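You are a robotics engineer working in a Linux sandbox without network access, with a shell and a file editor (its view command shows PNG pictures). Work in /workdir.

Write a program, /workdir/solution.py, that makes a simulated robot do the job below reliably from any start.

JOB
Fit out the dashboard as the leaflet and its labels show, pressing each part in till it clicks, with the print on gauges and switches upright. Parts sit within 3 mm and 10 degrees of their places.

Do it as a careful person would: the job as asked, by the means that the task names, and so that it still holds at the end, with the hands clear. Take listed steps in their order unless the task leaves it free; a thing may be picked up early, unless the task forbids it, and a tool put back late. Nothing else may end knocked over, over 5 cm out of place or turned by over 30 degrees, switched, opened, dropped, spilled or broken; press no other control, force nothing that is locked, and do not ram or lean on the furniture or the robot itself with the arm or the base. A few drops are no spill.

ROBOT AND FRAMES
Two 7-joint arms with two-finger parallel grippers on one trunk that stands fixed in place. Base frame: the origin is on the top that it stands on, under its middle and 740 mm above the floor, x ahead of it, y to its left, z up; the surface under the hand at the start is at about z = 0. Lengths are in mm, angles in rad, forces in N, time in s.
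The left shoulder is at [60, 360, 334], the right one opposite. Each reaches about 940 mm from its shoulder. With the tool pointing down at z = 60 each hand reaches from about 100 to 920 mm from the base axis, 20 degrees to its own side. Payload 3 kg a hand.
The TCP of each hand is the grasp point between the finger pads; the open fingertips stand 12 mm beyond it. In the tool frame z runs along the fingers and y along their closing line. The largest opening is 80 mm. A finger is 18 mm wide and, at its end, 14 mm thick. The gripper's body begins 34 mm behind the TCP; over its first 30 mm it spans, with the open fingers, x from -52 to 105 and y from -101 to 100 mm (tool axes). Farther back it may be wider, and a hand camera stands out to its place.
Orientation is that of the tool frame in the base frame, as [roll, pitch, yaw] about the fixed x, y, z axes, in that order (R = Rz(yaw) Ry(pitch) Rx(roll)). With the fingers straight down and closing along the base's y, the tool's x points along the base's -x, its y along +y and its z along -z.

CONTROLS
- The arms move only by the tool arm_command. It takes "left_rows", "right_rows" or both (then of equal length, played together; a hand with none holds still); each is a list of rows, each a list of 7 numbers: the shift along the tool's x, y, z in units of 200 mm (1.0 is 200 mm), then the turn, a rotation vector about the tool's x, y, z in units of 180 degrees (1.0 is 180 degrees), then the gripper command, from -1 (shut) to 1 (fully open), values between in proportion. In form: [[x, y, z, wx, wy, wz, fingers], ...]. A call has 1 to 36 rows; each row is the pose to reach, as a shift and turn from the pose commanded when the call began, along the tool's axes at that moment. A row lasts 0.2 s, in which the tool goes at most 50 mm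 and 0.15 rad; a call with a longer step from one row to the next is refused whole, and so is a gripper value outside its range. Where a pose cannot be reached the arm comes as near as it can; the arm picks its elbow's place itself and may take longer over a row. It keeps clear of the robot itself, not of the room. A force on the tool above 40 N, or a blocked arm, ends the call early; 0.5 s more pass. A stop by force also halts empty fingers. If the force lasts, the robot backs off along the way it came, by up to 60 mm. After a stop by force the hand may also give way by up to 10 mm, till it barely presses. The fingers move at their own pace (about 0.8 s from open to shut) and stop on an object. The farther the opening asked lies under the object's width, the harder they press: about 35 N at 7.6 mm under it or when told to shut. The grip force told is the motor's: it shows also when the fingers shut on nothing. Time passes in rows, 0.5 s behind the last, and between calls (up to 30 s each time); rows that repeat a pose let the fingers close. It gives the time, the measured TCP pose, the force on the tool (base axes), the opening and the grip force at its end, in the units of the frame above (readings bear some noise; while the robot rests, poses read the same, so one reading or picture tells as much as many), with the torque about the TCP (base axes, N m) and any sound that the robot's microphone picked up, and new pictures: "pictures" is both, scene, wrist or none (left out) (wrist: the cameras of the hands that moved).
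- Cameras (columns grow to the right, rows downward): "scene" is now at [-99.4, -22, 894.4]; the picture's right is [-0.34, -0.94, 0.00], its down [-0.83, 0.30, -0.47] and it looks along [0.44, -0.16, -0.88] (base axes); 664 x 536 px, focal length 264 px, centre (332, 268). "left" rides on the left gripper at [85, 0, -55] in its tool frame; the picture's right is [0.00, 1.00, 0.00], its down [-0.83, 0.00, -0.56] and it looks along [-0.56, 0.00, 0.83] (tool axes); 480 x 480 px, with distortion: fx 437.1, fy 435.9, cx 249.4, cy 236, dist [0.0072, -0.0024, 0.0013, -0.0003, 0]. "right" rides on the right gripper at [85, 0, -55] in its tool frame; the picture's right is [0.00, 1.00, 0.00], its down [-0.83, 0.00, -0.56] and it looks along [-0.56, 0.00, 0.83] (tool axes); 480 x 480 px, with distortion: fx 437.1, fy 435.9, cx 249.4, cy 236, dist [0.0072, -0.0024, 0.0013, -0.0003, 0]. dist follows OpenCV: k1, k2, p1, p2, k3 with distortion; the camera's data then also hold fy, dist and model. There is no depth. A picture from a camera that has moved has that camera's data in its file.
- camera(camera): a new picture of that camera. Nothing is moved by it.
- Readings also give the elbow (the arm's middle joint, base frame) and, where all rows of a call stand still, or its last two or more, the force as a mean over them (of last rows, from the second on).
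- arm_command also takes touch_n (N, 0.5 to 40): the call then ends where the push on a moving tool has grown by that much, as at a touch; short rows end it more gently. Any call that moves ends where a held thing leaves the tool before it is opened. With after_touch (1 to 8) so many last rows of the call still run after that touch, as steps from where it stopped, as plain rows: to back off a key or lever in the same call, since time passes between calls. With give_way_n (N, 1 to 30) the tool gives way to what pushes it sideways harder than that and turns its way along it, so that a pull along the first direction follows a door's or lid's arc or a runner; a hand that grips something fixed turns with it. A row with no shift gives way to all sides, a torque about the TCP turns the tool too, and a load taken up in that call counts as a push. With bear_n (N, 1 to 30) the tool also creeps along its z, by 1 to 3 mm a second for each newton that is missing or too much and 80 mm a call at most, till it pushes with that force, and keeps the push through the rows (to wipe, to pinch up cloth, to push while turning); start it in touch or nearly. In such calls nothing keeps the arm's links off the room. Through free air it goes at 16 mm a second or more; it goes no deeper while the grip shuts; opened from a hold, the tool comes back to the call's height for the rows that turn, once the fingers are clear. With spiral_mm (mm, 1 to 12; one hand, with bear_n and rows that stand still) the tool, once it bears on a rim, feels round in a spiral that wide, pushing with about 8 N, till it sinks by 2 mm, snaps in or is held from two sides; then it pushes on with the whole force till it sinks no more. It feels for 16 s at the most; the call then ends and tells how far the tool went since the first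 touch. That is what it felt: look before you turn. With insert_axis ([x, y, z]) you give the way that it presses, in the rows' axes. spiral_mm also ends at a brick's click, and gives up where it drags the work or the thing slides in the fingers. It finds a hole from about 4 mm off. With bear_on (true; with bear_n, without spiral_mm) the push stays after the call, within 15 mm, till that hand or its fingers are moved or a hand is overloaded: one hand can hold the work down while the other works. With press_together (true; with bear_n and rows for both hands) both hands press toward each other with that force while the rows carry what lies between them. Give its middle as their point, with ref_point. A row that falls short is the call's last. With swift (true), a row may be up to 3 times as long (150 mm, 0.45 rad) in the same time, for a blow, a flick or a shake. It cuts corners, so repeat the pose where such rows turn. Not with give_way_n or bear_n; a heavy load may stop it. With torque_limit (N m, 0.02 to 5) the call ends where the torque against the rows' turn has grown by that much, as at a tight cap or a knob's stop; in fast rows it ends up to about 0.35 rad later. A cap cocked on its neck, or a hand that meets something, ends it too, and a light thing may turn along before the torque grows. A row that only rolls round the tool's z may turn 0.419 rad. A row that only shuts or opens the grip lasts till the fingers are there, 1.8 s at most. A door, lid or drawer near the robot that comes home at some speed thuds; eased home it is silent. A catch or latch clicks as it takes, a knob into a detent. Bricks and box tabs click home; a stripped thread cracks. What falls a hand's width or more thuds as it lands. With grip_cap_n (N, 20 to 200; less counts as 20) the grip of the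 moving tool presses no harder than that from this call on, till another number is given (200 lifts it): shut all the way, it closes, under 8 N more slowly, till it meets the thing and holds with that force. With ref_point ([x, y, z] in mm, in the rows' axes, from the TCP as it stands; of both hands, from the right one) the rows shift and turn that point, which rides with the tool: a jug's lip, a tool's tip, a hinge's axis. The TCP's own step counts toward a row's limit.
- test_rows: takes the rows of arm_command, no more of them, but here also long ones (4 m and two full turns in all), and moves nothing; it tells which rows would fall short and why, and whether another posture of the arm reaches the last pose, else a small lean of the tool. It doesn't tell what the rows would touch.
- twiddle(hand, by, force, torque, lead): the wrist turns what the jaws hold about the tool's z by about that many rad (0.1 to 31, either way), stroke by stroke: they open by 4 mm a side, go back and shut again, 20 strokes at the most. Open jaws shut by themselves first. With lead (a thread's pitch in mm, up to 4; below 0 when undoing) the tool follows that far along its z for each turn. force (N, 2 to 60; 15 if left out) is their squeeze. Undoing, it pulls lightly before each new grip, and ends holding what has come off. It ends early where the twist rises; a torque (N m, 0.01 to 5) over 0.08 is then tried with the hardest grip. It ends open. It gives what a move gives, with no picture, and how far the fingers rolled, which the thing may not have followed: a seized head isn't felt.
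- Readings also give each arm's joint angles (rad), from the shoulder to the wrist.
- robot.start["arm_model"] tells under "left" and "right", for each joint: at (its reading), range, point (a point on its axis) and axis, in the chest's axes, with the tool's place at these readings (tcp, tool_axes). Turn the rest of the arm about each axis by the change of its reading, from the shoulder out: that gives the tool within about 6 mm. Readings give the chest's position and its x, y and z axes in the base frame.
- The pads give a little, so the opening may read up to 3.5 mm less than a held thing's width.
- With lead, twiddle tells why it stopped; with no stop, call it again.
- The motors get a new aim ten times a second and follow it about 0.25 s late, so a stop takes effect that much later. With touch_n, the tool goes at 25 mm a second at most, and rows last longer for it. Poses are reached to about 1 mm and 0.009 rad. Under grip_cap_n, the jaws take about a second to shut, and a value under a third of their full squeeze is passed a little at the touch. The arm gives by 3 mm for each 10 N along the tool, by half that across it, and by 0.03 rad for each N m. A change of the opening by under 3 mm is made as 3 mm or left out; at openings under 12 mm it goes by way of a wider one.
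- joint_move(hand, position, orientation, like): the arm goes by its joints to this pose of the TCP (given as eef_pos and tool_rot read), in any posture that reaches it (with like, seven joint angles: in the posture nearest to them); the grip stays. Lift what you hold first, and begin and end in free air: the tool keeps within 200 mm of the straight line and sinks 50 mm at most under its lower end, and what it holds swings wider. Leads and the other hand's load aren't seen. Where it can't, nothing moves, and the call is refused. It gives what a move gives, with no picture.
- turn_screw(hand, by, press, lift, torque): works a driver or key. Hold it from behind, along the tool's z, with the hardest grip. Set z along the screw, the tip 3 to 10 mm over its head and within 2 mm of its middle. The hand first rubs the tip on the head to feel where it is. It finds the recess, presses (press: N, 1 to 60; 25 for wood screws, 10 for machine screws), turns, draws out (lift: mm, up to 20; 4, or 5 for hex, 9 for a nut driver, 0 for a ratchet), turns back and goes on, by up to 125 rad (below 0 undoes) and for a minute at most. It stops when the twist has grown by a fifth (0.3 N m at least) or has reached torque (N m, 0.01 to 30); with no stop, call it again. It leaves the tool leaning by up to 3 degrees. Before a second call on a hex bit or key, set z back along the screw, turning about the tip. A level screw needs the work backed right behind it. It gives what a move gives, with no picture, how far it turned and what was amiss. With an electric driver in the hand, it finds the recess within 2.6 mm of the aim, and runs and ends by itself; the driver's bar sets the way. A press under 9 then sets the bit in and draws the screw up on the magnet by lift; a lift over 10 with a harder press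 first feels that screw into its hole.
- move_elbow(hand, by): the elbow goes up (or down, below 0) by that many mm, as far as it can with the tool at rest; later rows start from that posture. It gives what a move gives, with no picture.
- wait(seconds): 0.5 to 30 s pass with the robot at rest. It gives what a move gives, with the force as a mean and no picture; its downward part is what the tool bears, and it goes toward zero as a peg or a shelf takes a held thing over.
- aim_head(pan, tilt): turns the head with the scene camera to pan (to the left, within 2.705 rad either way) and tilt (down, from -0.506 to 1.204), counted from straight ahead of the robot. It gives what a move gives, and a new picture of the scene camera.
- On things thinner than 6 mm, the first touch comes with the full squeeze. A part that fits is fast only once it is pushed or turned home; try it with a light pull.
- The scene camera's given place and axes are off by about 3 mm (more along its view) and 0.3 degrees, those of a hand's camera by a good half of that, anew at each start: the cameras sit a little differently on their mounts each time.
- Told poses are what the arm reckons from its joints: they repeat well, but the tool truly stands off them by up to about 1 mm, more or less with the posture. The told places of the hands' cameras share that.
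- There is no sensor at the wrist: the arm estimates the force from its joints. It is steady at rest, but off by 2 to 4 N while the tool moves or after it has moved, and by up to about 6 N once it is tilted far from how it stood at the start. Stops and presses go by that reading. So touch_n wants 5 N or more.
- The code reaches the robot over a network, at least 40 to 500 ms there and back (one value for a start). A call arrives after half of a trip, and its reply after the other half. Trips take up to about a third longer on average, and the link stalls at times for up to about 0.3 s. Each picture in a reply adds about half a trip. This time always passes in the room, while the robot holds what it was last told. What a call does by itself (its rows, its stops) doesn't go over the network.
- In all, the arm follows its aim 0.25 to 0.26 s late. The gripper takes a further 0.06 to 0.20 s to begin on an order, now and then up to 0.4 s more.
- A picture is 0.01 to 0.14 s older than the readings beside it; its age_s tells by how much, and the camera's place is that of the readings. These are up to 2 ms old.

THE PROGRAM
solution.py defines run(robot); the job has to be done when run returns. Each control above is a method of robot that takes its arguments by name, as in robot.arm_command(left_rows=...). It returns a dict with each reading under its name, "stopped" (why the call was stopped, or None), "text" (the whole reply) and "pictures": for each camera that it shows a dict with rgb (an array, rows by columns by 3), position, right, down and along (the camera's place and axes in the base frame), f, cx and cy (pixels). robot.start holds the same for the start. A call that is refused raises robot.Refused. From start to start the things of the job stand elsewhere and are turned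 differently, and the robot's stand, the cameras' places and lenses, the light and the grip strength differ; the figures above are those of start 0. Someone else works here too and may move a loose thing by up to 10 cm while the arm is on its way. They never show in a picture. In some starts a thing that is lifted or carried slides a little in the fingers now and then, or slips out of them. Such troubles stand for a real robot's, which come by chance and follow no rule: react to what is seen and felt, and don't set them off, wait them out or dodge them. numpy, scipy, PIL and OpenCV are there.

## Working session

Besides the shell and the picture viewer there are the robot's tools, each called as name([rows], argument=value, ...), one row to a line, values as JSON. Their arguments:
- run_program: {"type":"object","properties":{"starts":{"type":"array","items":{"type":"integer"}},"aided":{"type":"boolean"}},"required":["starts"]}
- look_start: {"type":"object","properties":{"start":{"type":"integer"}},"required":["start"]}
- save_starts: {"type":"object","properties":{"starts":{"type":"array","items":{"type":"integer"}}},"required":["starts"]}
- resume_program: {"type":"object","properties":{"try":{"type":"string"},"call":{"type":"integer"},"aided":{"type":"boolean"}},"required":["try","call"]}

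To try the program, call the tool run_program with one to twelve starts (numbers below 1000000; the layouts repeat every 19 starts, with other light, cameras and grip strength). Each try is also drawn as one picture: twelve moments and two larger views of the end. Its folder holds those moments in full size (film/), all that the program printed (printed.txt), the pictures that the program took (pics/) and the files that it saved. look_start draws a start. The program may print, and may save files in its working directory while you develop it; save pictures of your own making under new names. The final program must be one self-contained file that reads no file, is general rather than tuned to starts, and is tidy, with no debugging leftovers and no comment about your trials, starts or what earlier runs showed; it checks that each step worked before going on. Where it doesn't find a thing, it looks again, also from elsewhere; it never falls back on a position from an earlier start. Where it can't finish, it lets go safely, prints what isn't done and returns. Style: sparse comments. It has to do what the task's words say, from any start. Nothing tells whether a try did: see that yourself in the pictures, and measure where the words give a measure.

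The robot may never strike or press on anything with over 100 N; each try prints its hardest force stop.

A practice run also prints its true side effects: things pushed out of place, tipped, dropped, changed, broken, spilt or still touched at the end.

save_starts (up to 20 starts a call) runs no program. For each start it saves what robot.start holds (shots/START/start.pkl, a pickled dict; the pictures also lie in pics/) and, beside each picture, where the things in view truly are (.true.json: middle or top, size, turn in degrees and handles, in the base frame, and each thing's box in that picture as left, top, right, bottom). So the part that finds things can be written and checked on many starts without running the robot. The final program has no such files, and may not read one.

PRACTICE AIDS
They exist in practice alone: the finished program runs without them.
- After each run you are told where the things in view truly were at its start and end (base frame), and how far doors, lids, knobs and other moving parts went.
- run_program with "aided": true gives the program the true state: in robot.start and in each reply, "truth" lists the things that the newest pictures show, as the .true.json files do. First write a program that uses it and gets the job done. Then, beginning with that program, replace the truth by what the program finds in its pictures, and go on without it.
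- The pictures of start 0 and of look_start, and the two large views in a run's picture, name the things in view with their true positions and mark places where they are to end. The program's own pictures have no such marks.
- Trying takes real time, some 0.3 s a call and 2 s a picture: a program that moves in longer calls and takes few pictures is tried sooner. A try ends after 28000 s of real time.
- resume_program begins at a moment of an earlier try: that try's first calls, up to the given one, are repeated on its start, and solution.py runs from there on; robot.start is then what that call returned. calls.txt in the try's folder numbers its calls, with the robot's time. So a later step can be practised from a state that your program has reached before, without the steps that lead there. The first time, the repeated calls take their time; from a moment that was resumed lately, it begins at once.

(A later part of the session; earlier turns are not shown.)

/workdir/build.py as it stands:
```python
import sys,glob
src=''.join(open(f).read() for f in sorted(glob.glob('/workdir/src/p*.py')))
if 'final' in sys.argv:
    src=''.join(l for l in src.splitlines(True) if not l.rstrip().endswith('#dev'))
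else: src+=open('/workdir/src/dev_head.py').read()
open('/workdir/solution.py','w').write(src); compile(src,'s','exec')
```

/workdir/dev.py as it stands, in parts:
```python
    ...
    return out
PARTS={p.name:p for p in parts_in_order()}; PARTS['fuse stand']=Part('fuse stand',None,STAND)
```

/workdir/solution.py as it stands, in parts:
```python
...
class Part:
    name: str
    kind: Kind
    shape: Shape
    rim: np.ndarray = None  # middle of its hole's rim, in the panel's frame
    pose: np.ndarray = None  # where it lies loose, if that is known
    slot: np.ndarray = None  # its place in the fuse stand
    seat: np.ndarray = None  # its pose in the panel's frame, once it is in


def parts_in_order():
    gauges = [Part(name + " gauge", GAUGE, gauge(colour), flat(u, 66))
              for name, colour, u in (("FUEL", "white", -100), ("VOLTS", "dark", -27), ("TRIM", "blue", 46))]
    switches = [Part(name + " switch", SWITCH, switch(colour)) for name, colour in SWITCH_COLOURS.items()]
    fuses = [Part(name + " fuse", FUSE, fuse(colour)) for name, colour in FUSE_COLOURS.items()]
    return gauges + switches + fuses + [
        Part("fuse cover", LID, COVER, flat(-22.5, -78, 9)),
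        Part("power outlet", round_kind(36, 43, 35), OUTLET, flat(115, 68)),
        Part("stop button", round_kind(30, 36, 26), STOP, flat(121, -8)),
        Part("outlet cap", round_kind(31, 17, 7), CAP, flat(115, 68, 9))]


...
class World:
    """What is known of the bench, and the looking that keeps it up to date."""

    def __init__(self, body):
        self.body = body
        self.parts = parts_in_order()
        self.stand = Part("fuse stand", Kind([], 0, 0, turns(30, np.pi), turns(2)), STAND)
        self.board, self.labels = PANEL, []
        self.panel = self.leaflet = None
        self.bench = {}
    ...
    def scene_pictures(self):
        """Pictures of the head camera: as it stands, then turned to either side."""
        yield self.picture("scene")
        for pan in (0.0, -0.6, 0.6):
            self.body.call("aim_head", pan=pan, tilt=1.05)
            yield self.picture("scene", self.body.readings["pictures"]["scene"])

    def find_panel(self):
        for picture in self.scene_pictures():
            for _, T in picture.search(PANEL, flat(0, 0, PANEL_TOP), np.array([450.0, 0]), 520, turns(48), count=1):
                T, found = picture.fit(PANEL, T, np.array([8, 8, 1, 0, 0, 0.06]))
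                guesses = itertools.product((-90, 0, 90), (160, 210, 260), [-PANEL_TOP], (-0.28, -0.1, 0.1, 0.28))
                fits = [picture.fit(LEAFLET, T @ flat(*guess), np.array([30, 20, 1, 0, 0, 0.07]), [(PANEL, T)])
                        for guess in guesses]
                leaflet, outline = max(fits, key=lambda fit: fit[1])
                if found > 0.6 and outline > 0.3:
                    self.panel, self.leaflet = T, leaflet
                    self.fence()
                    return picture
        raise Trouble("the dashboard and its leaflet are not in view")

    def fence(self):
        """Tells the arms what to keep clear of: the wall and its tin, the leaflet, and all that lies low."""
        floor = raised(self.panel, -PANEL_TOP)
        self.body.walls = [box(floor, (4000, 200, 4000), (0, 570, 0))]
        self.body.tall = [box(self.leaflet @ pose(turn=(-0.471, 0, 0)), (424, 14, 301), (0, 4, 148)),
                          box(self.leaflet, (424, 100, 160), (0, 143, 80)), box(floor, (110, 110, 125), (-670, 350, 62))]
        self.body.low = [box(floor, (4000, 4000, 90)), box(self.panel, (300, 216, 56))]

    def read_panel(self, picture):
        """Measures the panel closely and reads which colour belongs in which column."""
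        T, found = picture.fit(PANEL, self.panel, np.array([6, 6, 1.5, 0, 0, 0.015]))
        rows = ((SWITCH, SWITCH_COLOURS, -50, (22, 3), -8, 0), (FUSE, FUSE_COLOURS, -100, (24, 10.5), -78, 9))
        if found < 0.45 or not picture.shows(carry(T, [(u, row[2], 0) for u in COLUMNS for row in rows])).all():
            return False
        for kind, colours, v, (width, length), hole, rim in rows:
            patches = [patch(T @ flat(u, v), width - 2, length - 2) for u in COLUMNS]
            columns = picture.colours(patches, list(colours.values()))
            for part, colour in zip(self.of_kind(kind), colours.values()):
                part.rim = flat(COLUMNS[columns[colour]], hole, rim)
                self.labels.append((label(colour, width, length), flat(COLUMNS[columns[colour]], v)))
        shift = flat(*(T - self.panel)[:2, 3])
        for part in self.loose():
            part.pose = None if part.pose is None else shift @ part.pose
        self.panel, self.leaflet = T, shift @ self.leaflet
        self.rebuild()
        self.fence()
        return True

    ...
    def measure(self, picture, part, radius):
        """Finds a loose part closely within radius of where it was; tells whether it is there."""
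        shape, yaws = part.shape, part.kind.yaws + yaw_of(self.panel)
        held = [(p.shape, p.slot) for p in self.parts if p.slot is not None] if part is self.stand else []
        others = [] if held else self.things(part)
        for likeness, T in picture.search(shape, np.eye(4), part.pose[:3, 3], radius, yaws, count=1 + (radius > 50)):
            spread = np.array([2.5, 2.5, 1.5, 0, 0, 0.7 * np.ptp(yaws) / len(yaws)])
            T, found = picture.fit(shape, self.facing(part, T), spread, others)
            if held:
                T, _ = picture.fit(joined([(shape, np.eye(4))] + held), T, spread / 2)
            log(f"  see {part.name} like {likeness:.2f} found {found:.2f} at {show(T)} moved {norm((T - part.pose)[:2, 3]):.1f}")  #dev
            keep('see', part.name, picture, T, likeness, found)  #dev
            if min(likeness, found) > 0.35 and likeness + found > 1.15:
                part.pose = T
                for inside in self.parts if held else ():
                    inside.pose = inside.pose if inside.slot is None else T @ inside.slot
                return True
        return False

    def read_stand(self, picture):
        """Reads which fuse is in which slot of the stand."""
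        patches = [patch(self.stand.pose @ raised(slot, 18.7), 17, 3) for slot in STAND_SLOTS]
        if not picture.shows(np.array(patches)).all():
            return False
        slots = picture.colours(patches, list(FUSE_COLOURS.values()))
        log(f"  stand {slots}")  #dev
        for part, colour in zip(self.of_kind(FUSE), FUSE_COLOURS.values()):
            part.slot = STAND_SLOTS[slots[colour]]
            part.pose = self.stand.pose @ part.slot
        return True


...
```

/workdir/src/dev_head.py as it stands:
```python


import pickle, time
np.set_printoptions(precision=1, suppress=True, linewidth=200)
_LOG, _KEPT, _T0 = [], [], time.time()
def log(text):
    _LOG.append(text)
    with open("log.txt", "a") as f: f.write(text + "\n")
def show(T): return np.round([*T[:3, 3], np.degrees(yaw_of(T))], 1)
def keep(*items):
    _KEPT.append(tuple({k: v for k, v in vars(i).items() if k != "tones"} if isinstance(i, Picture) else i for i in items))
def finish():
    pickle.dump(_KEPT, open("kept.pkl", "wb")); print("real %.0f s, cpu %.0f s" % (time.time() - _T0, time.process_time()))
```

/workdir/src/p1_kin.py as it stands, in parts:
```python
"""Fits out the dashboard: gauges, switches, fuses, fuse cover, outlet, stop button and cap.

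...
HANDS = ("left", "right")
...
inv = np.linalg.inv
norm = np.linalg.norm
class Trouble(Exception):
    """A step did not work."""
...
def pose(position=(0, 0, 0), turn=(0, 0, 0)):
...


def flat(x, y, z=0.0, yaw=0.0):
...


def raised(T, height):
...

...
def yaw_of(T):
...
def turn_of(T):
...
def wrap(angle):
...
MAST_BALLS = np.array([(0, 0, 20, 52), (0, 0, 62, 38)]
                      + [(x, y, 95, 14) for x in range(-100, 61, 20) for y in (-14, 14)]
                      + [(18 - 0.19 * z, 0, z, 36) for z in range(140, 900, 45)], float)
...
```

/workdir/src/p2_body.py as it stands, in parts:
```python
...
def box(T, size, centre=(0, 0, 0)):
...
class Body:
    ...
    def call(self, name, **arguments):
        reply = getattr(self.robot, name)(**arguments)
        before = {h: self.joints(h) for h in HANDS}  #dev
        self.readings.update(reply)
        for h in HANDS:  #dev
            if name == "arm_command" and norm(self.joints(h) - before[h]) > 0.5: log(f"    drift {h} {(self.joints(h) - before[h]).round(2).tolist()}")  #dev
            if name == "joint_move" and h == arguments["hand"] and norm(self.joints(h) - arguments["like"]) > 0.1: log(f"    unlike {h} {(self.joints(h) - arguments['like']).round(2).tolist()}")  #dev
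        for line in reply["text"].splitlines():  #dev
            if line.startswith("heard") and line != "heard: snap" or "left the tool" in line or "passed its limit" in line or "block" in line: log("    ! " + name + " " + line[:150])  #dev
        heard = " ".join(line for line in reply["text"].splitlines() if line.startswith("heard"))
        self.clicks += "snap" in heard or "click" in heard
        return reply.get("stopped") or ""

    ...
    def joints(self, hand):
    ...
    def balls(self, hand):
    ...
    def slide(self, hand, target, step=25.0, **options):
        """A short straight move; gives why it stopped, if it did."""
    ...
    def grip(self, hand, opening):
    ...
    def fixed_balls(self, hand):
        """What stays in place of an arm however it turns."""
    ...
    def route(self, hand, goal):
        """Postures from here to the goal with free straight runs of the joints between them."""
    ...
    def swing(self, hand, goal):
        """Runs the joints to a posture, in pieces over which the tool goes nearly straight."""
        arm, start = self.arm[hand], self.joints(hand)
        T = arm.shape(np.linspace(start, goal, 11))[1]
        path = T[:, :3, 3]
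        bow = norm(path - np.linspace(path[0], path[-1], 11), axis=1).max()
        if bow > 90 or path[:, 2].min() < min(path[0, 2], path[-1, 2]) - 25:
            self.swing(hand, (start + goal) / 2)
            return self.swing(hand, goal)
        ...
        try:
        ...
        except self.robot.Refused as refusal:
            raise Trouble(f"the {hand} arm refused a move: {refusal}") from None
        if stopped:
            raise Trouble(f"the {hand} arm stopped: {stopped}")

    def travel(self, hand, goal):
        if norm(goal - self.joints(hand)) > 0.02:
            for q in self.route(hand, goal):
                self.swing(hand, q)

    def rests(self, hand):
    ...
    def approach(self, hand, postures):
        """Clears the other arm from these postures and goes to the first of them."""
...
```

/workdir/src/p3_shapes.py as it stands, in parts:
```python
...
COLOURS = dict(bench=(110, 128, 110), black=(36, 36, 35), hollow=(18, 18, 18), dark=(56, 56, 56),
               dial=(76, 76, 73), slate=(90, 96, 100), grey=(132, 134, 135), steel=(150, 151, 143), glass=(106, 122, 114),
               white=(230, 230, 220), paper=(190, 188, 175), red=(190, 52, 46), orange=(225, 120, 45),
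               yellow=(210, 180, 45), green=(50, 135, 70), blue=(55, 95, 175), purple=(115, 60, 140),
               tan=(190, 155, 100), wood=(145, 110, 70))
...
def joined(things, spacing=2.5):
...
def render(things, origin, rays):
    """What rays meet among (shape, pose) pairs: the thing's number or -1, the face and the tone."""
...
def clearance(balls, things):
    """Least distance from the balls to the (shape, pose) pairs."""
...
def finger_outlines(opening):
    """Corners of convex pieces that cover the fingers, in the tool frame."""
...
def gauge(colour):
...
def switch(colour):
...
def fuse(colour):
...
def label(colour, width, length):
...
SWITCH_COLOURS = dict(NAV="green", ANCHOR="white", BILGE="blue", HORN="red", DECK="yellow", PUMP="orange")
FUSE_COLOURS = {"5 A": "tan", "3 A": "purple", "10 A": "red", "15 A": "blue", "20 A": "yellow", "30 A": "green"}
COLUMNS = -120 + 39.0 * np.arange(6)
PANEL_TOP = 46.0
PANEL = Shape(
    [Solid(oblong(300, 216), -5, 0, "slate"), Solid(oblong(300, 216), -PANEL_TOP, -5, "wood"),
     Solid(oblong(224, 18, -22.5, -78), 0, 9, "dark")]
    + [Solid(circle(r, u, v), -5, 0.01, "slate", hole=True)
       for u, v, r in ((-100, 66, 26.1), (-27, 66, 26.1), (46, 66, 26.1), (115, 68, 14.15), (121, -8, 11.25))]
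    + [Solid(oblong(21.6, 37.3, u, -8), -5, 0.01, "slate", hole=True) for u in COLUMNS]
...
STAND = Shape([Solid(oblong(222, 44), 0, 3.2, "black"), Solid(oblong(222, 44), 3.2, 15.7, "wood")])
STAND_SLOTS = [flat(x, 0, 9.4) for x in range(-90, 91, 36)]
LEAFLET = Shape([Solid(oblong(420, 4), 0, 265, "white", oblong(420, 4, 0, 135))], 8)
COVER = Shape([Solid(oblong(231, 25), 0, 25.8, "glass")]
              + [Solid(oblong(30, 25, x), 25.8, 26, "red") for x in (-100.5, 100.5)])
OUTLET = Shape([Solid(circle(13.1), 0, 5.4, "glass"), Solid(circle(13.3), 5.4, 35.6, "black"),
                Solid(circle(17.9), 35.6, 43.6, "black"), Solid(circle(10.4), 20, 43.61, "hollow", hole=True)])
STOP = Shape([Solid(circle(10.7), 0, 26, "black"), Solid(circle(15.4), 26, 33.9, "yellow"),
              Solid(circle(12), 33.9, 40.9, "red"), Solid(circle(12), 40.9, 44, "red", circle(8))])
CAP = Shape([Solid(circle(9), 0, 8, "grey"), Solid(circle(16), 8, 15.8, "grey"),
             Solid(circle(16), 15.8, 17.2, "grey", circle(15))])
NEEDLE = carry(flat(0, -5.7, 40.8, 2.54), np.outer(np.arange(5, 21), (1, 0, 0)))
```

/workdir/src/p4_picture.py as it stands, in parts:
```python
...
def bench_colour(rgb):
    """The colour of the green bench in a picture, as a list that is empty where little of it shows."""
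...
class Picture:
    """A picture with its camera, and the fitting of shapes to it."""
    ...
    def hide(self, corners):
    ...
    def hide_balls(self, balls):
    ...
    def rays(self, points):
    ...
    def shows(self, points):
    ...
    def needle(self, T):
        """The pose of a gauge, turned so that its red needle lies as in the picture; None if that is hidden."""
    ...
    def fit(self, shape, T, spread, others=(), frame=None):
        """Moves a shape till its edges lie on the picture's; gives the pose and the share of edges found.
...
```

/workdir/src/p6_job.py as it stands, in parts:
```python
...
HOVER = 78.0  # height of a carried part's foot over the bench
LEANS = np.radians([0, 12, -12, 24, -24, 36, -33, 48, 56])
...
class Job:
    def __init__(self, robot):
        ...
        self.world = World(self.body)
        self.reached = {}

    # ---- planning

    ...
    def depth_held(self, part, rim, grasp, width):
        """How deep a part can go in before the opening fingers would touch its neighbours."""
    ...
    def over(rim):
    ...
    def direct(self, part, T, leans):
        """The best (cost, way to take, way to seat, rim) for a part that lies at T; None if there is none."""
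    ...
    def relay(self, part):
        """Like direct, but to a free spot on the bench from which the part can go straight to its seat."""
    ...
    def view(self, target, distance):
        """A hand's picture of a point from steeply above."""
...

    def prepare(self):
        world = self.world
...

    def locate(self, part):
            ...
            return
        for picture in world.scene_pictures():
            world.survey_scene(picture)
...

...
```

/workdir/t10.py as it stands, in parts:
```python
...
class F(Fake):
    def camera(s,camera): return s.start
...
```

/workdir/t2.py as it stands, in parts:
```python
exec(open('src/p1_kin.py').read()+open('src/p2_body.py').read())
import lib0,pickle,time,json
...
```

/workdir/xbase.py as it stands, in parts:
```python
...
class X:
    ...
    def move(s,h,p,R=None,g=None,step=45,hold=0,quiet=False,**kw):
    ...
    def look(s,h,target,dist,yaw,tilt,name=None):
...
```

```bash
cd /workdir && sed -i 's/flat(0, -5.7, 40.8, 2.54)/flat(0, -5.7, 40.4, 2.54)/; s/dial=(76, 76, 73), //' src/p3_shapes.py && cat > src/p5_world.py <<'E'


# ---------------------------------------------------------------- the things on the bench

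def turns(count, whole=2 * np.pi):
    return np.arange(count) * whole / count


@dataclass(eq=False)
class Kind:
    grips: list  # (heading of the hand, width between the pads, height of the TCP over the foot)
    depth: float  # of the seated foot under the rim
    yaws: np.ndarray  # those to tell apart in a picture
    alike: np.ndarray  # turns that fit the seat as well
    ahead: float = 0.0  # of the TCP from the middle


GAUGE = Kind([(a, 58, 38) for a in turns(12)], 30, turns(1), turns(1))
SWITCH = Kind([(a + across, width, height) for a in turns(2) for across, width, height in
               ((0, 46.6, 32), (np.pi / 2, 24.4, 32), (np.pi / 2, 22.3, 39.5))], 22, turns(24), turns(1))
FUSE = Kind([(a, 5, 21) for a in turns(2)], 6.3, turns(12, np.pi), turns(2))
LID = Kind([(a, 25.5, 24) for a in turns(2)], 9, turns(45, np.pi), turns(2), 42)


def round_kind(width, height, depth):
    return Kind([(a, width, height) for a in turns(12)], depth, turns(1), turns(12))


@dataclass(eq=False)
class Part:
    name: str
    kind: Kind
    shape: Shape
    rim: np.ndarray = None  # middle of its hole's rim, in the panel's frame
    colour: str = ""  # tells it from the others of its kind
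    pose: np.ndarray = None  # where it lies loose, if that is known
    last: np.ndarray = None  # where it was lost
    slot: np.ndarray = None  # its place in the fuse stand
    seat: np.ndarray = None  # its pose in the panel's frame, once it is in


def parts_in_order():
    gauges = [Part(name + " gauge", GAUGE, gauge(colour), flat(u, 66), colour)
              for name, colour, u in (("FUEL", "white", -100), ("VOLTS", "dark", -27), ("TRIM", "blue", 46))]
    switches = [Part(name + " switch", SWITCH, switch(colour), None, colour) for name, colour in SWITCH_COLOURS.items()]
    fuses = [Part(name + " fuse", FUSE, fuse(colour), None, colour) for name, colour in FUSE_COLOURS.items()]
    return gauges + switches + fuses + [
        Part("fuse cover", LID, COVER, flat(-22.5, -78, 9)),
        Part("power outlet", round_kind(36, 43, 35), OUTLET, flat(115, 68)),
        Part("stop button", round_kind(30.4, 36, 26), STOP, flat(121, -8)),
        Part("outlet cap", round_kind(30, 17, 7), CAP, flat(115, 68, 9))]


def patch(T, width, length):
    return carry(T, [(x * width, y * length, 0) for x in np.linspace(-0.5, 0.5, 9) for y in np.linspace(-0.5, 0.5, 5)])


def top_of(part, T):
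    width, length, height = part.shape.size
    return patch(T @ flat(0, 0, height - 1), 0.6 * width, 0.6 * length)


class World:
    """What is known of the bench, and the looking that keeps it up to date."""

    def __init__(self, body):
        self.body = body
        self.parts = parts_in_order()
        self.stand = Part("fuse stand", Kind([], 0, turns(30, np.pi), turns(2)), STAND)
        self.board, self.labels = PANEL, []
        self.panel = self.leaflet = None
        self.bench = {}

    def of_kind(self, kind):
        return [part for part in self.parts if part.kind is kind]

    def loose(self):
        """All that should lie on the bench by itself."""
        return [part for part in self.parts + [self.stand] if part.seat is None and part.slot is None
                and (part.kind is not FUSE or part.last is not None)]

    def things(self, without=None):
        found = [(self.board, self.panel), (LEAFLET, self.leaflet)]
        return found + [(p.shape, p.pose) for p in self.parts + [self.stand] if p.pose is not None and p is not without]

    def place(self, part, T):
        """Notes where a part lies; None where it is lost."""
        part.last, part.pose = part.last if part.pose is None else part.pose, T
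        for inside in self.parts if part is self.stand else ():
            if inside.slot is not None:
                inside.pose = None if T is None else T @ inside.slot

    def picture(self, camera, data=None):
        data = data or self.body.robot.camera(camera=camera)["pictures"][camera]
        seen = self.bench.setdefault(camera, [])
        seen += bench_colour(data["rgb"])
        picture = Picture(data, np.median(seen, 0) if seen else COLOURS["bench"])
        picture.rgb, picture.bench = data["rgb"], np.median(seen, 0) if seen else COLOURS["bench"]  #dev
        for hand in HANDS:
            if hand != camera:
                picture.hide_balls(self.body.balls(hand))
                continue
            picture.hide_balls(self.body.fixed_balls(hand))
            for corners in finger_outlines(self.body.width(hand)):
                picture.hide(carry(self.body.tool(hand), corners))
        picture.hide_balls(MAST_BALLS[:-8])
        return picture

    def scene_pictures(self):
        """Pictures of the head camera: as it stands, then turned to either side."""
        yield self.picture("scene")
        for pan in (0.0, -0.6, 0.6):
            self.body.call("aim_head", pan=pan, tilt=1.05)
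            yield self.picture("scene", self.body.readings["pictures"]["scene"])

    def find_panel(self):
        for picture in self.scene_pictures():
            for _, T in picture.search(PANEL, flat(0, 0, PANEL_TOP), np.array([450.0, 0]), 520, turns(48), count=1):
                T, found = picture.fit(PANEL, T, np.array([8, 8, 1, 0, 0, 0.06]))
                guesses = itertools.product((-90, 0, 90), (160, 210, 260), [-PANEL_TOP], (-0.28, -0.1, 0.1, 0.28))
                fits = [picture.fit(LEAFLET, T @ flat(*guess), np.array([30, 20, 1, 0, 0, 0.07]), [(PANEL, T)])
                        for guess in guesses]
                leaflet, outline = max(fits, key=lambda fit: fit[1])
                if found > 0.6 and outline > 0.3:
                    self.panel, self.leaflet = T, leaflet
                    self.fence()
                    return picture
        raise Trouble("the dashboard and its leaflet are not in view")

    def fence(self):
        """Tells the arms what to keep clear of: the wall and its tin, the leaflet, and all that lies low."""
        floor = raised(self.panel, -PANEL_TOP)
        self.body.walls = [box(floor, (4000, 200, 4000), (0, 570, 0))]
        self.body.tall = [box(self.leaflet @ pose(turn=(-0.471, 0, 0)), (424, 14, 301), (0, 4, 148)),
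                          box(self.leaflet, (424, 100, 160), (0, 143, 80)), box(floor, (110, 110, 125), (-670, 350, 62))]
        self.body.low = [box(floor, (4000, 4000, 90)), box(self.panel, (300, 216, 56))]

    def read_panel(self, picture):
        """Measures the panel closely and reads which colour belongs in which column."""
        T, found = picture.fit(PANEL, self.panel, np.array([6, 6, 1.5, 0, 0, 0.015]))
        rows = ((SWITCH, -50, (22, 3), -8, 0), (FUSE, -100, (24, 10.5), -78, 9))
        if found < 0.45 or not picture.shows(carry(T, [(u, row[1], 0) for u in COLUMNS for row in rows])).all():
            return False
        for kind, v, (width, length), hole, rim in rows:
            patches = [patch(T @ flat(u, v), width - 2, length - 2) for u in COLUMNS]
            columns = picture.colours(patches, [part.colour for part in self.of_kind(kind)])
            for part in self.of_kind(kind):
                u = COLUMNS[columns[part.colour]]
                part.rim = flat(u, hole, rim)
                self.labels.append((label(part.colour, width, length), flat(u, v)))
        keep("panel", "", picture, T, found)  #dev
        shift = flat(*(T - self.panel)[:2, 3])
        for part in self.loose():
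            part.pose = None if part.pose is None else shift @ part.pose
        self.panel, self.leaflet = T, shift @ self.leaflet
        self.rebuild()
        self.fence()
        return True

    def rebuild(self):
        seated = [(part.shape, part.seat) for part in self.parts if part.seat is not None and part.kind is not LID]
        self.board = joined([(PANEL, np.eye(4))] + self.labels + seated, 3)

    def on_bench(self, places):
        v = (places - self.panel[:2, 3]) @ self.panel[:2, 1]
        return (v > -385) & (v < 450)

    def fits_in(self, part, T):
        """Whether no other known thing lies there."""
        spine = np.outer(np.linspace(-0.5, 0.5, 9), (max(part.shape.size[0] - part.shape.size[1], 0), 0, 0))
        others = [thing for thing in self.things(part) if part is not self.stand or thing[0].size[1] > 6]
        return clearance(np.column_stack([carry(T, spine + part.shape.middle), np.full(9, 5)]), others) > 0

    def survey(self, picture):
        """Looks for the missing parts in a picture of the head camera; each thing seen goes to its likest part."""
        picture.hide(carry(self.panel, PANEL.corners))
        picture.hide(carry(self.leaflet, LEAFLET.corners))
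        found = [(likeness + part.shape.radius / 1500, part, T)
                 for part in self.loose() if part.pose is None and part.kind is not FUSE
                 for centre in carry(self.panel, [(-340, 0, 0), (340, 0, 0)])
                 for likeness, T in picture.search(part.shape, np.eye(4), centre, 320,
                                                   part.kind.yaws[::2] + yaw_of(self.panel), self.on_bench)]
        for likeness, part, T in sorted(found, key=lambda one: -one[0]):
            if part.pose is None and likeness > 0.7 and self.fits_in(part, T):
                self.place(part, self.facing(part, T))

    def facing(self, part, T):
        """Of the poses that look alike, the one that is turned least from how the part last lay."""
        before = next(yaw_of(A) for A in (part.pose, part.last, self.panel) if A is not None)
        return min((T @ flat(0, 0, 0, a) for a in part.kind.alike), key=lambda A: abs(wrap(yaw_of(A) - before)))

    def measure(self, picture, part, centre, radius):
        """Finds a loose part closely in a hand's picture; tells whether it is within radius of centre."""
        shape, yaws = part.shape, part.kind.yaws + yaw_of(self.panel)
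        inside = [(p.shape, p.slot) for p in self.parts if p.slot is not None and part is self.stand]
        others = [] if inside else self.things(part)
        colours = [p.colour for p in self.of_kind(part.kind) if p.seat is None and p.colour]
        spread = np.array([6, 6, 1.5, 0, 0, 0.7 * np.ptp(yaws) / len(yaws)])
        for likeness, T in picture.search(shape, np.eye(4), centre, radius, yaws):
            if likeness < 0.4:
                break
            T, found = picture.fit(shape, self.facing(part, T), spread, others)
            if inside:
                T, _ = picture.fit(joined([(shape, np.eye(4))] + inside), T, spread / 4)
            log(f"  see {part.name} like {likeness:.2f} found {found:.2f} at {show(T)} " + ("" if part.pose is None else f"moved {norm((T - part.pose)[:2, 3]):.1f}")) if found > 0.3 else None  #dev
            keep('see', part.name, picture, T, likeness, found)  #dev
            if likeness / 2 + found < 0.95 or (colours and part.colour not in picture.colours([top_of(part, T)], colours)):
                continue
            T = picture.needle(T) if part.kind is GAUGE else T
            if T is not None:
                self.place(part, T)
                return True
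        return False

    def in_sight(self, picture, part):
        points = np.vstack([top_of(part, part.pose), carry(part.pose, part.shape.corners)])
        which = render([(part.shape, part.pose)] + self.things(part), picture.origin, picture.rays(points[:45]))[0]
        return picture.shows(points).all() and (which == 0).all() and picture.rays(points)[0, 2] < -0.6

    def update(self, picture, sought=None):
        """Checks the loose parts that should show in a hand's picture, and looks there for the missing ones."""
        for part in self.loose():
            if part.pose is not None and (part is sought or self.in_sight(picture, part)):
                if not self.measure(picture, part, part.pose[:3, 3], 22):
                    log(f"  LOST {part.name} at {show(part.pose)}")  #dev
                    keep('lost', part.name, picture, part.pose)  #dev
                    self.place(part, None)
        sight = picture.axes[2] * picture.origin[2] / -picture.axes[2, 2]
        for part in self.loose():
            if part.pose is None:
                self.measure(picture, part, picture.origin + sight, 0.6 * norm(sight))

    def read_stand(self, picture):
        """Reads which fuse is in which slot of the stand."""
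        patches = [patch(self.stand.pose @ raised(slot, 18.7), 17, 3) for slot in STAND_SLOTS]
        if not picture.shows(np.array(patches)).all():
            return False
        slots = picture.colours(patches, list(FUSE_COLOURS.values()))
        log(f"  stand {list(slots)}")  #dev
        keep("stand", "", picture, self.stand.pose)  #dev
        for part in self.of_kind(FUSE):
            part.slot = STAND_SLOTS[slots[part.colour]]
        self.place(self.stand, self.stand.pose)
        return True
E
python - <<'E'
s=open('src/p6_job.py').read()
a=s.index("    def prepare(self):")
s=s[:a]+'''    def look(self, target, sought=None):
        """Looks at the bench round a point, and brings what is known of it up to date."""
        for picture in self.view(np.array([*target[:2], 20.0]), 340):
            self.world.update(picture, sought)
            return picture
        return None

    def prepare(self):
        world = self.world
        world.survey(world.find_panel())
        log("missing " + ", ".join(p.name for p in world.loose() if p.pose is None))  #dev
        if not any(world.read_panel(picture) for picture in self.view(carry(world.panel, (-15, -30, 0)), 340)):
            raise Trouble("the panel's labels cannot be read")
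        log(f"panel {show(world.panel)}")  #dev
        self.reached.clear()
        first = [part.pose[:3, 3] for part in world.of_kind(GAUGE) + world.of_kind(SWITCH) if part.pose is not None]
        if first:
            self.look(np.median(first, 0))

    def search(self):
        """Looks all over the bench, one picture at each step."""
        world, body = self.world, self.body
        for picture in world.scene_pictures():
            yield world.survey(picture)
        for u, v in itertools.product((-330, 330, -540, 540, 0), (-220, 20)):
            yield self.look(carry(world.panel, (u, v, 0)))

    def locate(self, part, search):
        world = self.world
        if part.kind is FUSE and part.last is None:
            self.locate(world.stand, search)
            if part.slot is None:
                picture = self.look(world.stand.pose[:3, 3], world.stand)
                if picture is None or world.stand.pose is None or not world.read_stand(picture):
                    raise Trouble("the fuses cannot be told apart")
        if part.pose is None and part.last is not None:
            self.look(part.last[:3, 3])
        if part.pose is None and not any(part.pose is not None for _ in search):
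            raise Trouble(f"the {part.name} is not to be seen")

    # ---- handling

    def take(self, part, way):
        """Looks at a part from above and takes it; gives its pose in the hand, or None if it lies elsewhere."""
        body, world, hand = self.body, self.world, way.hand
        body.approach(hand, way.postures)
        expected = part.pose
        world.update(world.picture(hand), world.stand if part.slot is not None else part)
        if part.pose is None:
            return None
        target = part.pose @ way.grasp
        change = inv(expected @ way.grasp) @ target
        way = self.on_bench(part, part.pose, hand, way.grasp, way.width)
        if norm(change[:3, 3]) > 15 or norm(turn_of(change)) > 0.15 or not way:
            return None
        body.opening[hand] = way.opening
        stopped = body.slide(hand, raised(target, 64 - target[2, 3]), 10)
        stopped = stopped or body.slide(hand, target, 4.5, touch_n=8)
        if not stopped:
            body.grip(hand, 0)
        hold, width = inv(body.tool(hand)) @ part.pose, body.width(hand)
        log(f"  grip {width} of {way.width} off {(inv(body.tool(hand)) @ target)[:3, 3].round(1)} {stopped}")  #dev
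        if stopped or abs(width - way.width + 0.8) > 3:
            body.grip(hand, way.opening)
            body.slide(hand, raised(target, HOVER))
            raise Trouble(f"the fingers missed the {part.name}")
        hold[1, 3] = inv(way.grasp)[1, 3]
        world.place(part, None)
        part.slot = None
        body.load[hand] = np.array([(*carry(hold, (x, 0, part.shape.middle[2])), min(part.shape.radius, 18))
                                    for x in np.linspace(-0.4, 0.4, 7) * part.shape.size[0]])
        self.hand, self.hold, self.width = hand, hold, width
        self.carry(part, body.slide, raised(body.tool(hand), 14), 5)
        self.carry(part, body.slide, raised(target, HOVER))
        return hold

    def carry(self, part, move, *arguments, **options):
        """Makes a move of the hand that holds a part, and checks that it still does."""
        stopped = move(self.hand, *arguments, **options)
        if abs(self.body.width(self.hand) - self.width) > 0.5: log(f"    width {self.width} -> {self.body.width(self.hand)} in {move.__name__} at {show(self.body.tool(self.hand))} {stopped}")  #dev
        if self.body.width(self.hand) < 2:
            part.last = self.body.tool(self.hand) @ self.hold
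            self.let_go(60)
            raise Trouble(f"the {part.name} slipped out")
        return stopped

    def let_go(self, opening):
        self.body.grip(self.hand, opening)
        self.body.load[self.hand], self.hold = np.zeros((0, 4)), None

    def set_down(self, part, way, T):
        body, hand = self.body, self.hand
        self.carry(part, body.approach, way.postures)
        self.see_held(part, self.world.picture(hand))
        self.carry(part, body.slide, raised(T, 8) @ inv(self.hold), 12, touch_n=8)
        self.carry(part, body.slide, raised(T, -3) @ inv(self.hold), 1.2, touch_n=5)
        self.world.place(part, body.tool(hand) @ self.hold)
        self.let_go(way.opening)
        body.slide(hand, raised(body.tool(hand), HOVER))

    def see_held(self, part, picture):
        """Measures how the part sits in the hand; it may have slid."""
        tool = self.body.tool(self.hand)
        (T, found), (slid, better) = (picture.fit(part.shape, tool @ self.hold, np.array(spread), self.world.things(), tool)
                                      for spread in ((0.6, 0.7, 0.6, 0.005, 0.01, 0.005), (3, 1, 3, 0.01, 0.08, 0.01)))
        a, b = (inv(tool) @ X @ inv(self.hold) for X in (T, slid))  #dev
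        log(f"  hand {found:.2f} {a[:3, 3].round(1)} {np.degrees(turn_of(a)).round(1)} slid {better:.2f} {b[:3, 3].round(1)} {np.degrees(turn_of(b)).round(1)} width {self.body.width(self.hand)}")  #dev
        keep("hand", part.name, picture, tool, self.hold, T, self.world.panel, self.body.width(self.hand))  #dev
        if better > found + 0.15:
            T, found = slid, better
        if part.kind is GAUGE and picture.needle(T) is not None:
            T = picture.needle(T)
        if found > 0.3:
            self.hold = inv(tool) @ T

    def enter(self, part, way, rim):
        """Puts the held part into its hole as far as the fingers allow; gives its depth and the rim as seen."""
        body, world, hand, kind = self.body, self.world, self.hand, part.kind
        self.carry(part, body.approach, way.postures)
        picture = world.picture(hand)
        self.see_held(part, picture)
        hold, grasp, clicks = self.hold, inv(self.hold), body.clicks
        panel, found = picture.fit(world.board, world.panel, np.array([1.5, 1.5, 1.5, 0.004, 0.004, 0.005]),
                                   [(part.shape, body.tool(hand) @ hold)], rim)
        rim = (panel if found > 0.3 else world.panel) @ inv(world.panel) @ rim
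        room = self.depth_held(part, rim, grasp, body.width(hand))

        def depth():
            return rim[2, 3] - (body.tool(hand) @ hold)[2, 3]

        self.carry(part, body.slide, raised(rim, 9) @ grasp, 12, touch_n=8)
        self.carry(part, body.slide, raised(rim, 3) @ grasp, 1.5, touch_n=6)
        aim = (inv(rim) @ body.tool(hand) @ hold)[:3, 3].round(1)  #dev
        self.carry(part, body.slide, raised(rim, -room) @ grasp, 1.2, touch_n=6)
        log(f"  hole {found:.2f} {(rim - world.panel @ part.rim)[:3, 3].round(1)} aim {aim} in {depth():.1f} of {room} clicks {body.clicks - clicks}")  #dev
        if depth() < 2.5 and body.clicks == clicks:
            self.carry(part, body.stay, 3, bear_n=10, spiral_mm=4, insert_axis=(-body.tool(hand)[2, :3]).tolist())
            log(f"  spiral {depth():.1f} off {(inv(rim) @ body.tool(hand) @ hold)[:2, 3].round(1)} clicks {body.clicks - clicks}")  #dev
        if depth() >= 2.5 and body.clicks == clicks and room == kind.depth:
            self.carry(part, body.slide, raised(body.tool(hand), depth() - room - 5), 1, touch_n=14)
            log(f"  push {depth():.1f} clicks {body.clicks - clicks}")  #dev
        return depth(), rim

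    def insert(self, part, way, rim):
        body, world, hand, kind = self.body, self.world, self.hand, part.kind
        clicks = body.clicks
        for _ in range(3):
            depth, seen = self.enter(part, way, rim)
            if depth >= 2.5 or body.clicks > clicks:
                break
            self.carry(part, body.slide, self.over(rim) @ way.grasp, 10)
        else:
            raise Trouble(f"the {part.name} does not go in")
        self.let_go(body.width(hand) + 6)
        if body.clicks == clicks:
            self.press(hand, carry(seen, (0, 0, part.shape.size[2] - kind.depth)), kind.depth - depth, clicks)
        body.slide(hand, raised(body.tool(hand), HOVER + 50 - body.tool(hand)[2, 3]))
        part.seat = raised(part.rim, -kind.depth) @ flat(0, 0, 0, round((yaw_of(rim) - yaw_of(world.panel)) / np.pi) * np.pi)
        world.rebuild()
        if body.clicks == clicks:
            raise Trouble(f"the {part.name} did not click")

    def press(self, hand, top, proud, clicks):
        """Presses a part home with the shut fingertips; top is where its top will be then."""
        body = self.body
        T = body.tool(hand)
        corner = T[:3, :3] @ (-7 * np.clip(8 * T[2, 0], -1, 1), 0, 12)
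        body.slide(hand, raised(T, max(top[2] + proud + 8 - corner[2] - T[2, 3], 0)), 10)
        body.grip(hand, 0)
        T[:3, 3] = top - corner
        body.slide(hand, raised(T, proud + 3), 10)
        for force in (24, 34):
            stopped = body.slide(hand, raised(T, -force / 3), 1, touch_n=force)
            log(f"  press {force}: top {(body.tool(hand) - T)[2, 3]:.1f} clicks {body.clicks - clicks} {stopped[:40]}")  #dev
            if body.clicks > clicks:
                return

    def bring(self, part):
        """Plans a way for a loose part and follows it, to its seat or to a better spot on the bench."""
        plan = self.direct(part, part.pose, LEANS)
        seated = plan is not None and (plan[0] < 14 or part.kind is FUSE)
        if not seated:
            other = self.relay(part)
            seated = plan is not None and (other is None or plan[0] < other[0])
            plan = plan if seated else other
        if plan is None:
            self.world.place(part, None)
            raise Trouble(f"the {part.name} is out of reach")
        cost, take, put, goal = plan
        log(f"{part.name}: t {self.body.readings['time_s']:.0f} {take.hand} cost {cost:.1f} head {np.degrees(yaw_of(take.grasp)) + 180:.0f} lean {np.degrees(np.arcsin(-take.grasp[2, 0])):.0f} h {take.grasp[2, 3]} {'' if seated else 'RELAY'}")  #dev
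        if self.take(part, take) is not None:
            (self.insert if seated else self.set_down)(part, put, goal)

    def fit_part(self, part):
        search = self.search()
        for _ in range(8):
            try:
                self.locate(part, search)
                self.bring(part)
            except Trouble as trouble:
                log(f"TROUBLE {trouble}")  #dev
                if self.hold is not None:
                    raise
                if "to be seen" in str(trouble): return  #dev
            if part.seat is not None:
                return


def run(robot):
    job = Job(robot)
    try:
        job.prepare()
        for part in job.world.parts:
            job.fit_part(part)
    except Trouble as trouble:
        print("Stopped:", trouble)
    finally:  #dev
        finish()  #dev
    print("Not done:", [part.name for part in job.world.parts if part.seat is None])
'''
s=s.replace("        self.reached = {}\n","        self.reached = {}\n        self.hand = self.hold = self.width = None\n")
open('src/p6_job.py','w').write(s)
s=open('src/p2_body.py').read()
s=s.replace('''        if stopped:
            raise Trouble(f"the {hand} arm stopped: {stopped}")

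    def travel(self, hand, goal):
        if norm(goal - self.joints(hand)) > 0.02:
            for q in self.route(hand, goal):
                self.swing(hand, q)
''','''        if stopped and not self.dropped(hand):
            raise Trouble(f"the {hand} arm stopped: {stopped}")

    def dropped(self, hand):
        return len(self.load[hand]) > 0 and self.width(hand) < 2

    def travel(self, hand, goal):
        if norm(goal - self.joints(hand)) > 0.02:
            for q in self.route(hand, goal):
                self.swing(hand, q)
''').replace('''        arm, start = self.arm[hand], self.joints(hand)
        T = arm.shape(np.linspace(start, goal, 11))[1]
''','''        arm, start = self.arm[hand], self.joints(hand)
        if self.dropped(hand):
            return
        T = arm.shape(np.linspace(start, goal, 11))[1]
''').replace('''or "block" in line: log("    ! " + name + " " + line[:150])''','''or "block" in line or "slid" in line: log("    ! " + name + " " + line[:200])''').replace('> 0.1: log(f"    unlike','> 0.5: log(f"    unlike')
open('src/p2_body.py','w').write(s)
E
python build.py; df -h /workdir | tail -1
```

```text
/dev/vda        252G  1.8G   80G   3% /
```

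run_program(starts=[1,2,3,5])

```text
start 1: the program ran to its end; ended at 506 s after 248 calls; force stops 5, the hardest at 43 N; side effects: dash rocker is still touched; picture: runs/015_start1/film.png
truly, at the start (base frame, mm): fuel gauge middle [359.0, 51.0, 20.0], turned -35.0 degrees; volt gauge middle [444.0, -34.0, 20.0], turned -56.0 degrees; trim gauge middle [250.0, 33.0, 20.0], turned -52.0 degrees; rocker switch middle [274.0, -117.0, 18.0], turned -43.0 degrees; blade fuse middle [538.0, -588.0, 19.0], turned -21.0 degrees; rocker switch middle [226.0, -229.0, 18.0], turned -80.0 degrees; blade fuse middle [639.0, -626.0, 19.0], turned -21.0 degrees; rocker switch middle [309.0, -52.0, 18.0], turned -59.0 degrees; blade fuse middle [470.0, -563.0, 19.0], turned -21.0 degrees; rocker switch middle [208.0, -150.0, 18.0], turned -68.0 degrees; blade fuse middle [605.0, -613.0, 19.0], turned -21.0 degrees; rocker switch middle [135.0, -39.0, 18.0], turned -40.0 degrees; blade fuse middle [504.0, -575.0, 19.0], turned -21.0 degrees; rocker switch middle [73.0, -165.0, 18.0], turned -54.0 degrees; blade fuse middle [571.0, -601.0, 19.0], turned -21.0 degrees; fuse cover middle [711.0, -556.0, 13.0], turned -61.0 degrees
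truly, at the end (base frame, mm): fuel gauge middle [425.0, -183.0, 36.0], turned -50.0 degrees; volt gauge middle [477.0, -235.0, 36.0], turned -46.0 degrees; trim gauge middle [528.0, -286.0, 36.0], turned -46.0 degrees; rocker switch middle [359.0, -221.0, 42.0], turned -45.0 degrees; rocker switch middle [386.0, -249.0, 42.0], turned -45.0 degrees; rocker switch middle [414.0, -276.0, 42.0], turned -45.0 degrees; rocker switch middle [441.0, -304.0, 42.0], turned -45.0 degrees; rocker switch middle [135.0, -39.0, 18.0], turned -40.0 degrees; rocker switch middle [74.0, -165.0, 96.0], turned -54.0 degrees; fuse cover middle [711.0, -556.0, 13.0], turned -61.0 degrees; power outlet middle [692.0, -415.0, 22.0], turned -20.0 degrees; outlet cap middle [776.0, -452.0, 9.0], turned -24.0 degrees
Stopped: the left arm refused a move: it found no way there; nothing moved
real 415 s, cpu 79 s
Not done: ['DECK switch', 'PUMP switch', '5 A fuse', '3 A fuse', '10 A fuse', '15 A fuse', '20 A fuse', '30 A fuse', 'fuse cover', 'power outlet', 'stop button', 'outlet cap']

start 2: the program ran to its end; ended at 715 s after 371 calls; force stops 2, the hardest at 43 N; side effects: none; picture: runs/015_start2/film.png
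truly, at the start (base frame, mm): fuel gauge middle [127.0, -1.0, 20.0], turned -11.0 degrees; volt gauge middle [329.0, -74.0, 20.0], turned -46.0 degrees; trim gauge middle [290.0, 54.0, 20.0], turned -53.0 degrees; rocker switch middle [303.0, -148.0, 18.0], turned -33.0 degrees; blade fuse middle [592.0, -630.0, 19.0], turned -38.0 degrees; rocker switch middle [205.0, -353.0, 18.0], turned -6.0 degrees; blade fuse middle [677.0, -697.0, 19.0], turned -38.0 degrees; rocker switch middle [222.0, -80.0, 18.0], turned -42.0 degrees; blade fuse middle [536.0, -586.0, 19.0], turned -38.0 degrees; rocker switch middle [156.0, -239.0, 18.0], turned -52.0 degrees; blade fuse middle [649.0, -675.0, 19.0], turned -38.0 degrees; rocker switch middle [230.0, 11.0, 18.0], turned -53.0 degrees; blade fuse middle [564.0, -608.0, 19.0], turned -38.0 degrees; rocker switch middle [165.0, -160.0, 18.0], turned -41.0 degrees; blade fuse middle [621.0, -653.0, 19.0], turned -38.0 degrees; fuse cover middle [704.0, -549.0, 13.0], turned -48.0 degrees
truly, at the end (base frame, mm): fuel gauge middle [425.0, -183.0, 36.0], turned -41.0 degrees; volt gauge middle [477.0, -235.0, 36.0], turned -45.0 degrees; trim gauge middle [528.0, -286.0, 36.0], turned -45.0 degrees; rocker switch middle [359.0, -221.0, 42.0], turned -45.0 degrees; rocker switch middle [386.0, -249.0, 42.0], turned -45.0 degrees; rocker switch middle [414.0, -276.0, 42.0], turned -45.0 degrees; rocker switch middle [441.0, -304.0, 42.0], turned -45.0 degrees; rocker switch middle [469.0, -332.0, 44.0], turned -45.0 degrees; rocker switch middle [496.0, -359.0, 42.0], turned -45.0 degrees; fuse cover middle [378.0, -340.0, 59.0], turned -45.0 degrees; power outlet middle [578.0, -334.0, 33.0], turned -61.0 degrees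; outlet cap middle [578.0, -334.0, 57.0], turned -46.0 degrees; stop button middle [529.0, -392.0, 42.0], turned -82.0 degrees; panel leaflet middle [602.0, -78.0, 133.0], turned -34.0 degrees; fuse stand middle [606.0, -642.0, 8.0], turned -38.0 degrees
real 544 s, cpu 48 s
Not done: []

start 3: the program ran to its end; ended at 1137 s after 493 calls; force stops 5, the hardest at 44 N; side effects: none; picture: runs/015_start3/film.png
truly, at the start (base frame, mm): fuel gauge middle [357.0, 50.0, 20.0], turned -66.0 degrees; volt gauge middle [331.0, -83.0, 20.0], turned -48.0 degrees; trim gauge middle [260.0, -4.0, 20.0], turned -41.0 degrees; rocker switch middle [280.0, -135.0, 18.0], turned -31.0 degrees; blade fuse middle [464.0, -557.0, 19.0], turned -59.0 degrees; rocker switch middle [203.0, -348.0, 18.0], turned -10.0 degrees; blade fuse middle [520.0, -649.0, 19.0], turned -59.0 degrees; rocker switch middle [216.0, -81.0, 18.0], turned -50.0 degrees; blade fuse middle [427.0, -495.0, 19.0], turned -59.0 degrees; rocker switch middle [152.0, -225.0, 18.0], turned -39.0 degrees; blade fuse middle [501.0, -619.0, 19.0], turned -59.0 degrees; rocker switch middle [200.0, -163.0, 18.0], turned -52.0 degrees; blade fuse middle [445.0, -526.0, 19.0], turned -59.0 degrees; rocker switch middle [130.0, -57.0, 18.0], turned -30.0 degrees; blade fuse middle [483.0, -588.0, 19.0], turned -59.0 degrees; fuse cover middle [663.0, -544.0, 13.0], turned -34.0 degrees
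truly, at the end (base frame, mm): fuel gauge middle [425.0, -183.0, 36.0], turned -46.0 degrees; volt gauge middle [477.0, -235.0, 36.0], turned -46.0 degrees; trim gauge middle [528.0, -286.0, 36.0], turned -45.0 degrees; rocker switch middle [359.0, -221.0, 42.0], turned -45.0 degrees; rocker switch middle [218.0, -275.0, 16.0], turned -9.0 degrees; rocker switch middle [73.0, -183.0, 12.0], turned 93.0 degrees; rocker switch middle [135.0, -235.0, 18.0], turned -51.0 degrees; rocker switch middle [469.0, -332.0, 42.0], turned -45.0 degrees; rocker switch middle [496.0, -359.0, 42.0], turned -45.0 degrees; fuse cover middle [378.0, -340.0, 59.0], turned -45.0 degrees; power outlet middle [578.0, -334.0, 33.0], turned -36.0 degrees; outlet cap middle [578.0, -334.0, 57.0], turned -50.0 degrees; stop button middle [529.0, -392.0, 42.0], turned -50.0 degrees; panel leaflet middle [670.0, -132.0, 133.0], turned -38.0 degrees; fuse stand middle [473.0, -572.0, 8.0], turned -59.0 degrees
real 794 s, cpu 112 s
Not done: ['ANCHOR switch', 'HORN switch']

start 5: the program ran to its end; ended at 629 s after 354 calls; force stops 12, the hardest at 66 N; side effects: none; picture: runs/015_start5/film.png
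truly, at the start (base frame, mm): fuel gauge middle [158.0, 50.0, 20.0], turned -55.0 degrees; volt gauge middle [393.0, -52.0, 20.0], turned -21.0 degrees; trim gauge middle [322.0, 64.0, 20.0], turned -48.0 degrees; rocker switch middle [327.0, -152.0, 18.0], turned -54.0 degrees; blade fuse middle [625.0, -557.0, 19.0], turned -44.0 degrees; rocker switch middle [251.0, -184.0, 18.0], turned -45.0 degrees; blade fuse middle [703.0, -631.0, 19.0], turned -44.0 degrees; rocker switch middle [286.0, -61.0, 18.0], turned -72.0 degrees; blade fuse middle [573.0, -507.0, 19.0], turned -44.0 degrees; rocker switch middle [166.0, -165.0, 18.0], turned -41.0 degrees; blade fuse middle [677.0, -606.0, 19.0], turned -44.0 degrees; rocker switch middle [177.0, -33.0, 18.0], turned -26.0 degrees; blade fuse middle [599.0, -532.0, 19.0], turned -44.0 degrees; rocker switch middle [205.0, -104.0, 18.0], turned -58.0 degrees; blade fuse middle [651.0, -581.0, 19.0], turned -44.0 degrees; fuse cover middle [684.0, -514.0, 13.0], turned -48.0 degrees
truly, at the end (base frame, mm): fuel gauge middle [425.0, -183.0, 36.0], turned -46.0 degrees; volt gauge middle [477.0, -235.0, 36.0], turned -45.0 degrees; trim gauge middle [528.0, -286.0, 36.0], turned -45.0 degrees; rocker switch middle [327.0, -152.0, 18.0], turned -54.0 degrees; rocker switch middle [386.0, -249.0, 42.0], turned -45.0 degrees; rocker switch middle [414.0, -276.0, 42.0], turned -45.0 degrees; rocker switch middle [441.0, -304.0, 42.0], turned -45.0 degrees; rocker switch middle [469.0, -332.0, 42.0], turned -45.0 degrees; rocker switch middle [496.0, -359.0, 42.0], turned -44.0 degrees; fuse cover middle [378.0, -340.0, 59.0], turned -45.0 degrees; power outlet middle [578.0, -334.0, 33.0], turned -63.0 degrees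; outlet cap middle [578.0, -334.0, 57.0], turned -41.0 degrees; stop button middle [529.0, -392.0, 42.0], turned -57.0 degrees; panel leaflet middle [765.0, -157.0, 133.0], turned -43.0 degrees; fuse stand middle [638.0, -569.0, 8.0], turned -44.0 degrees
real 510 s, cpu 45 s
Not done: ['NAV switch']
```

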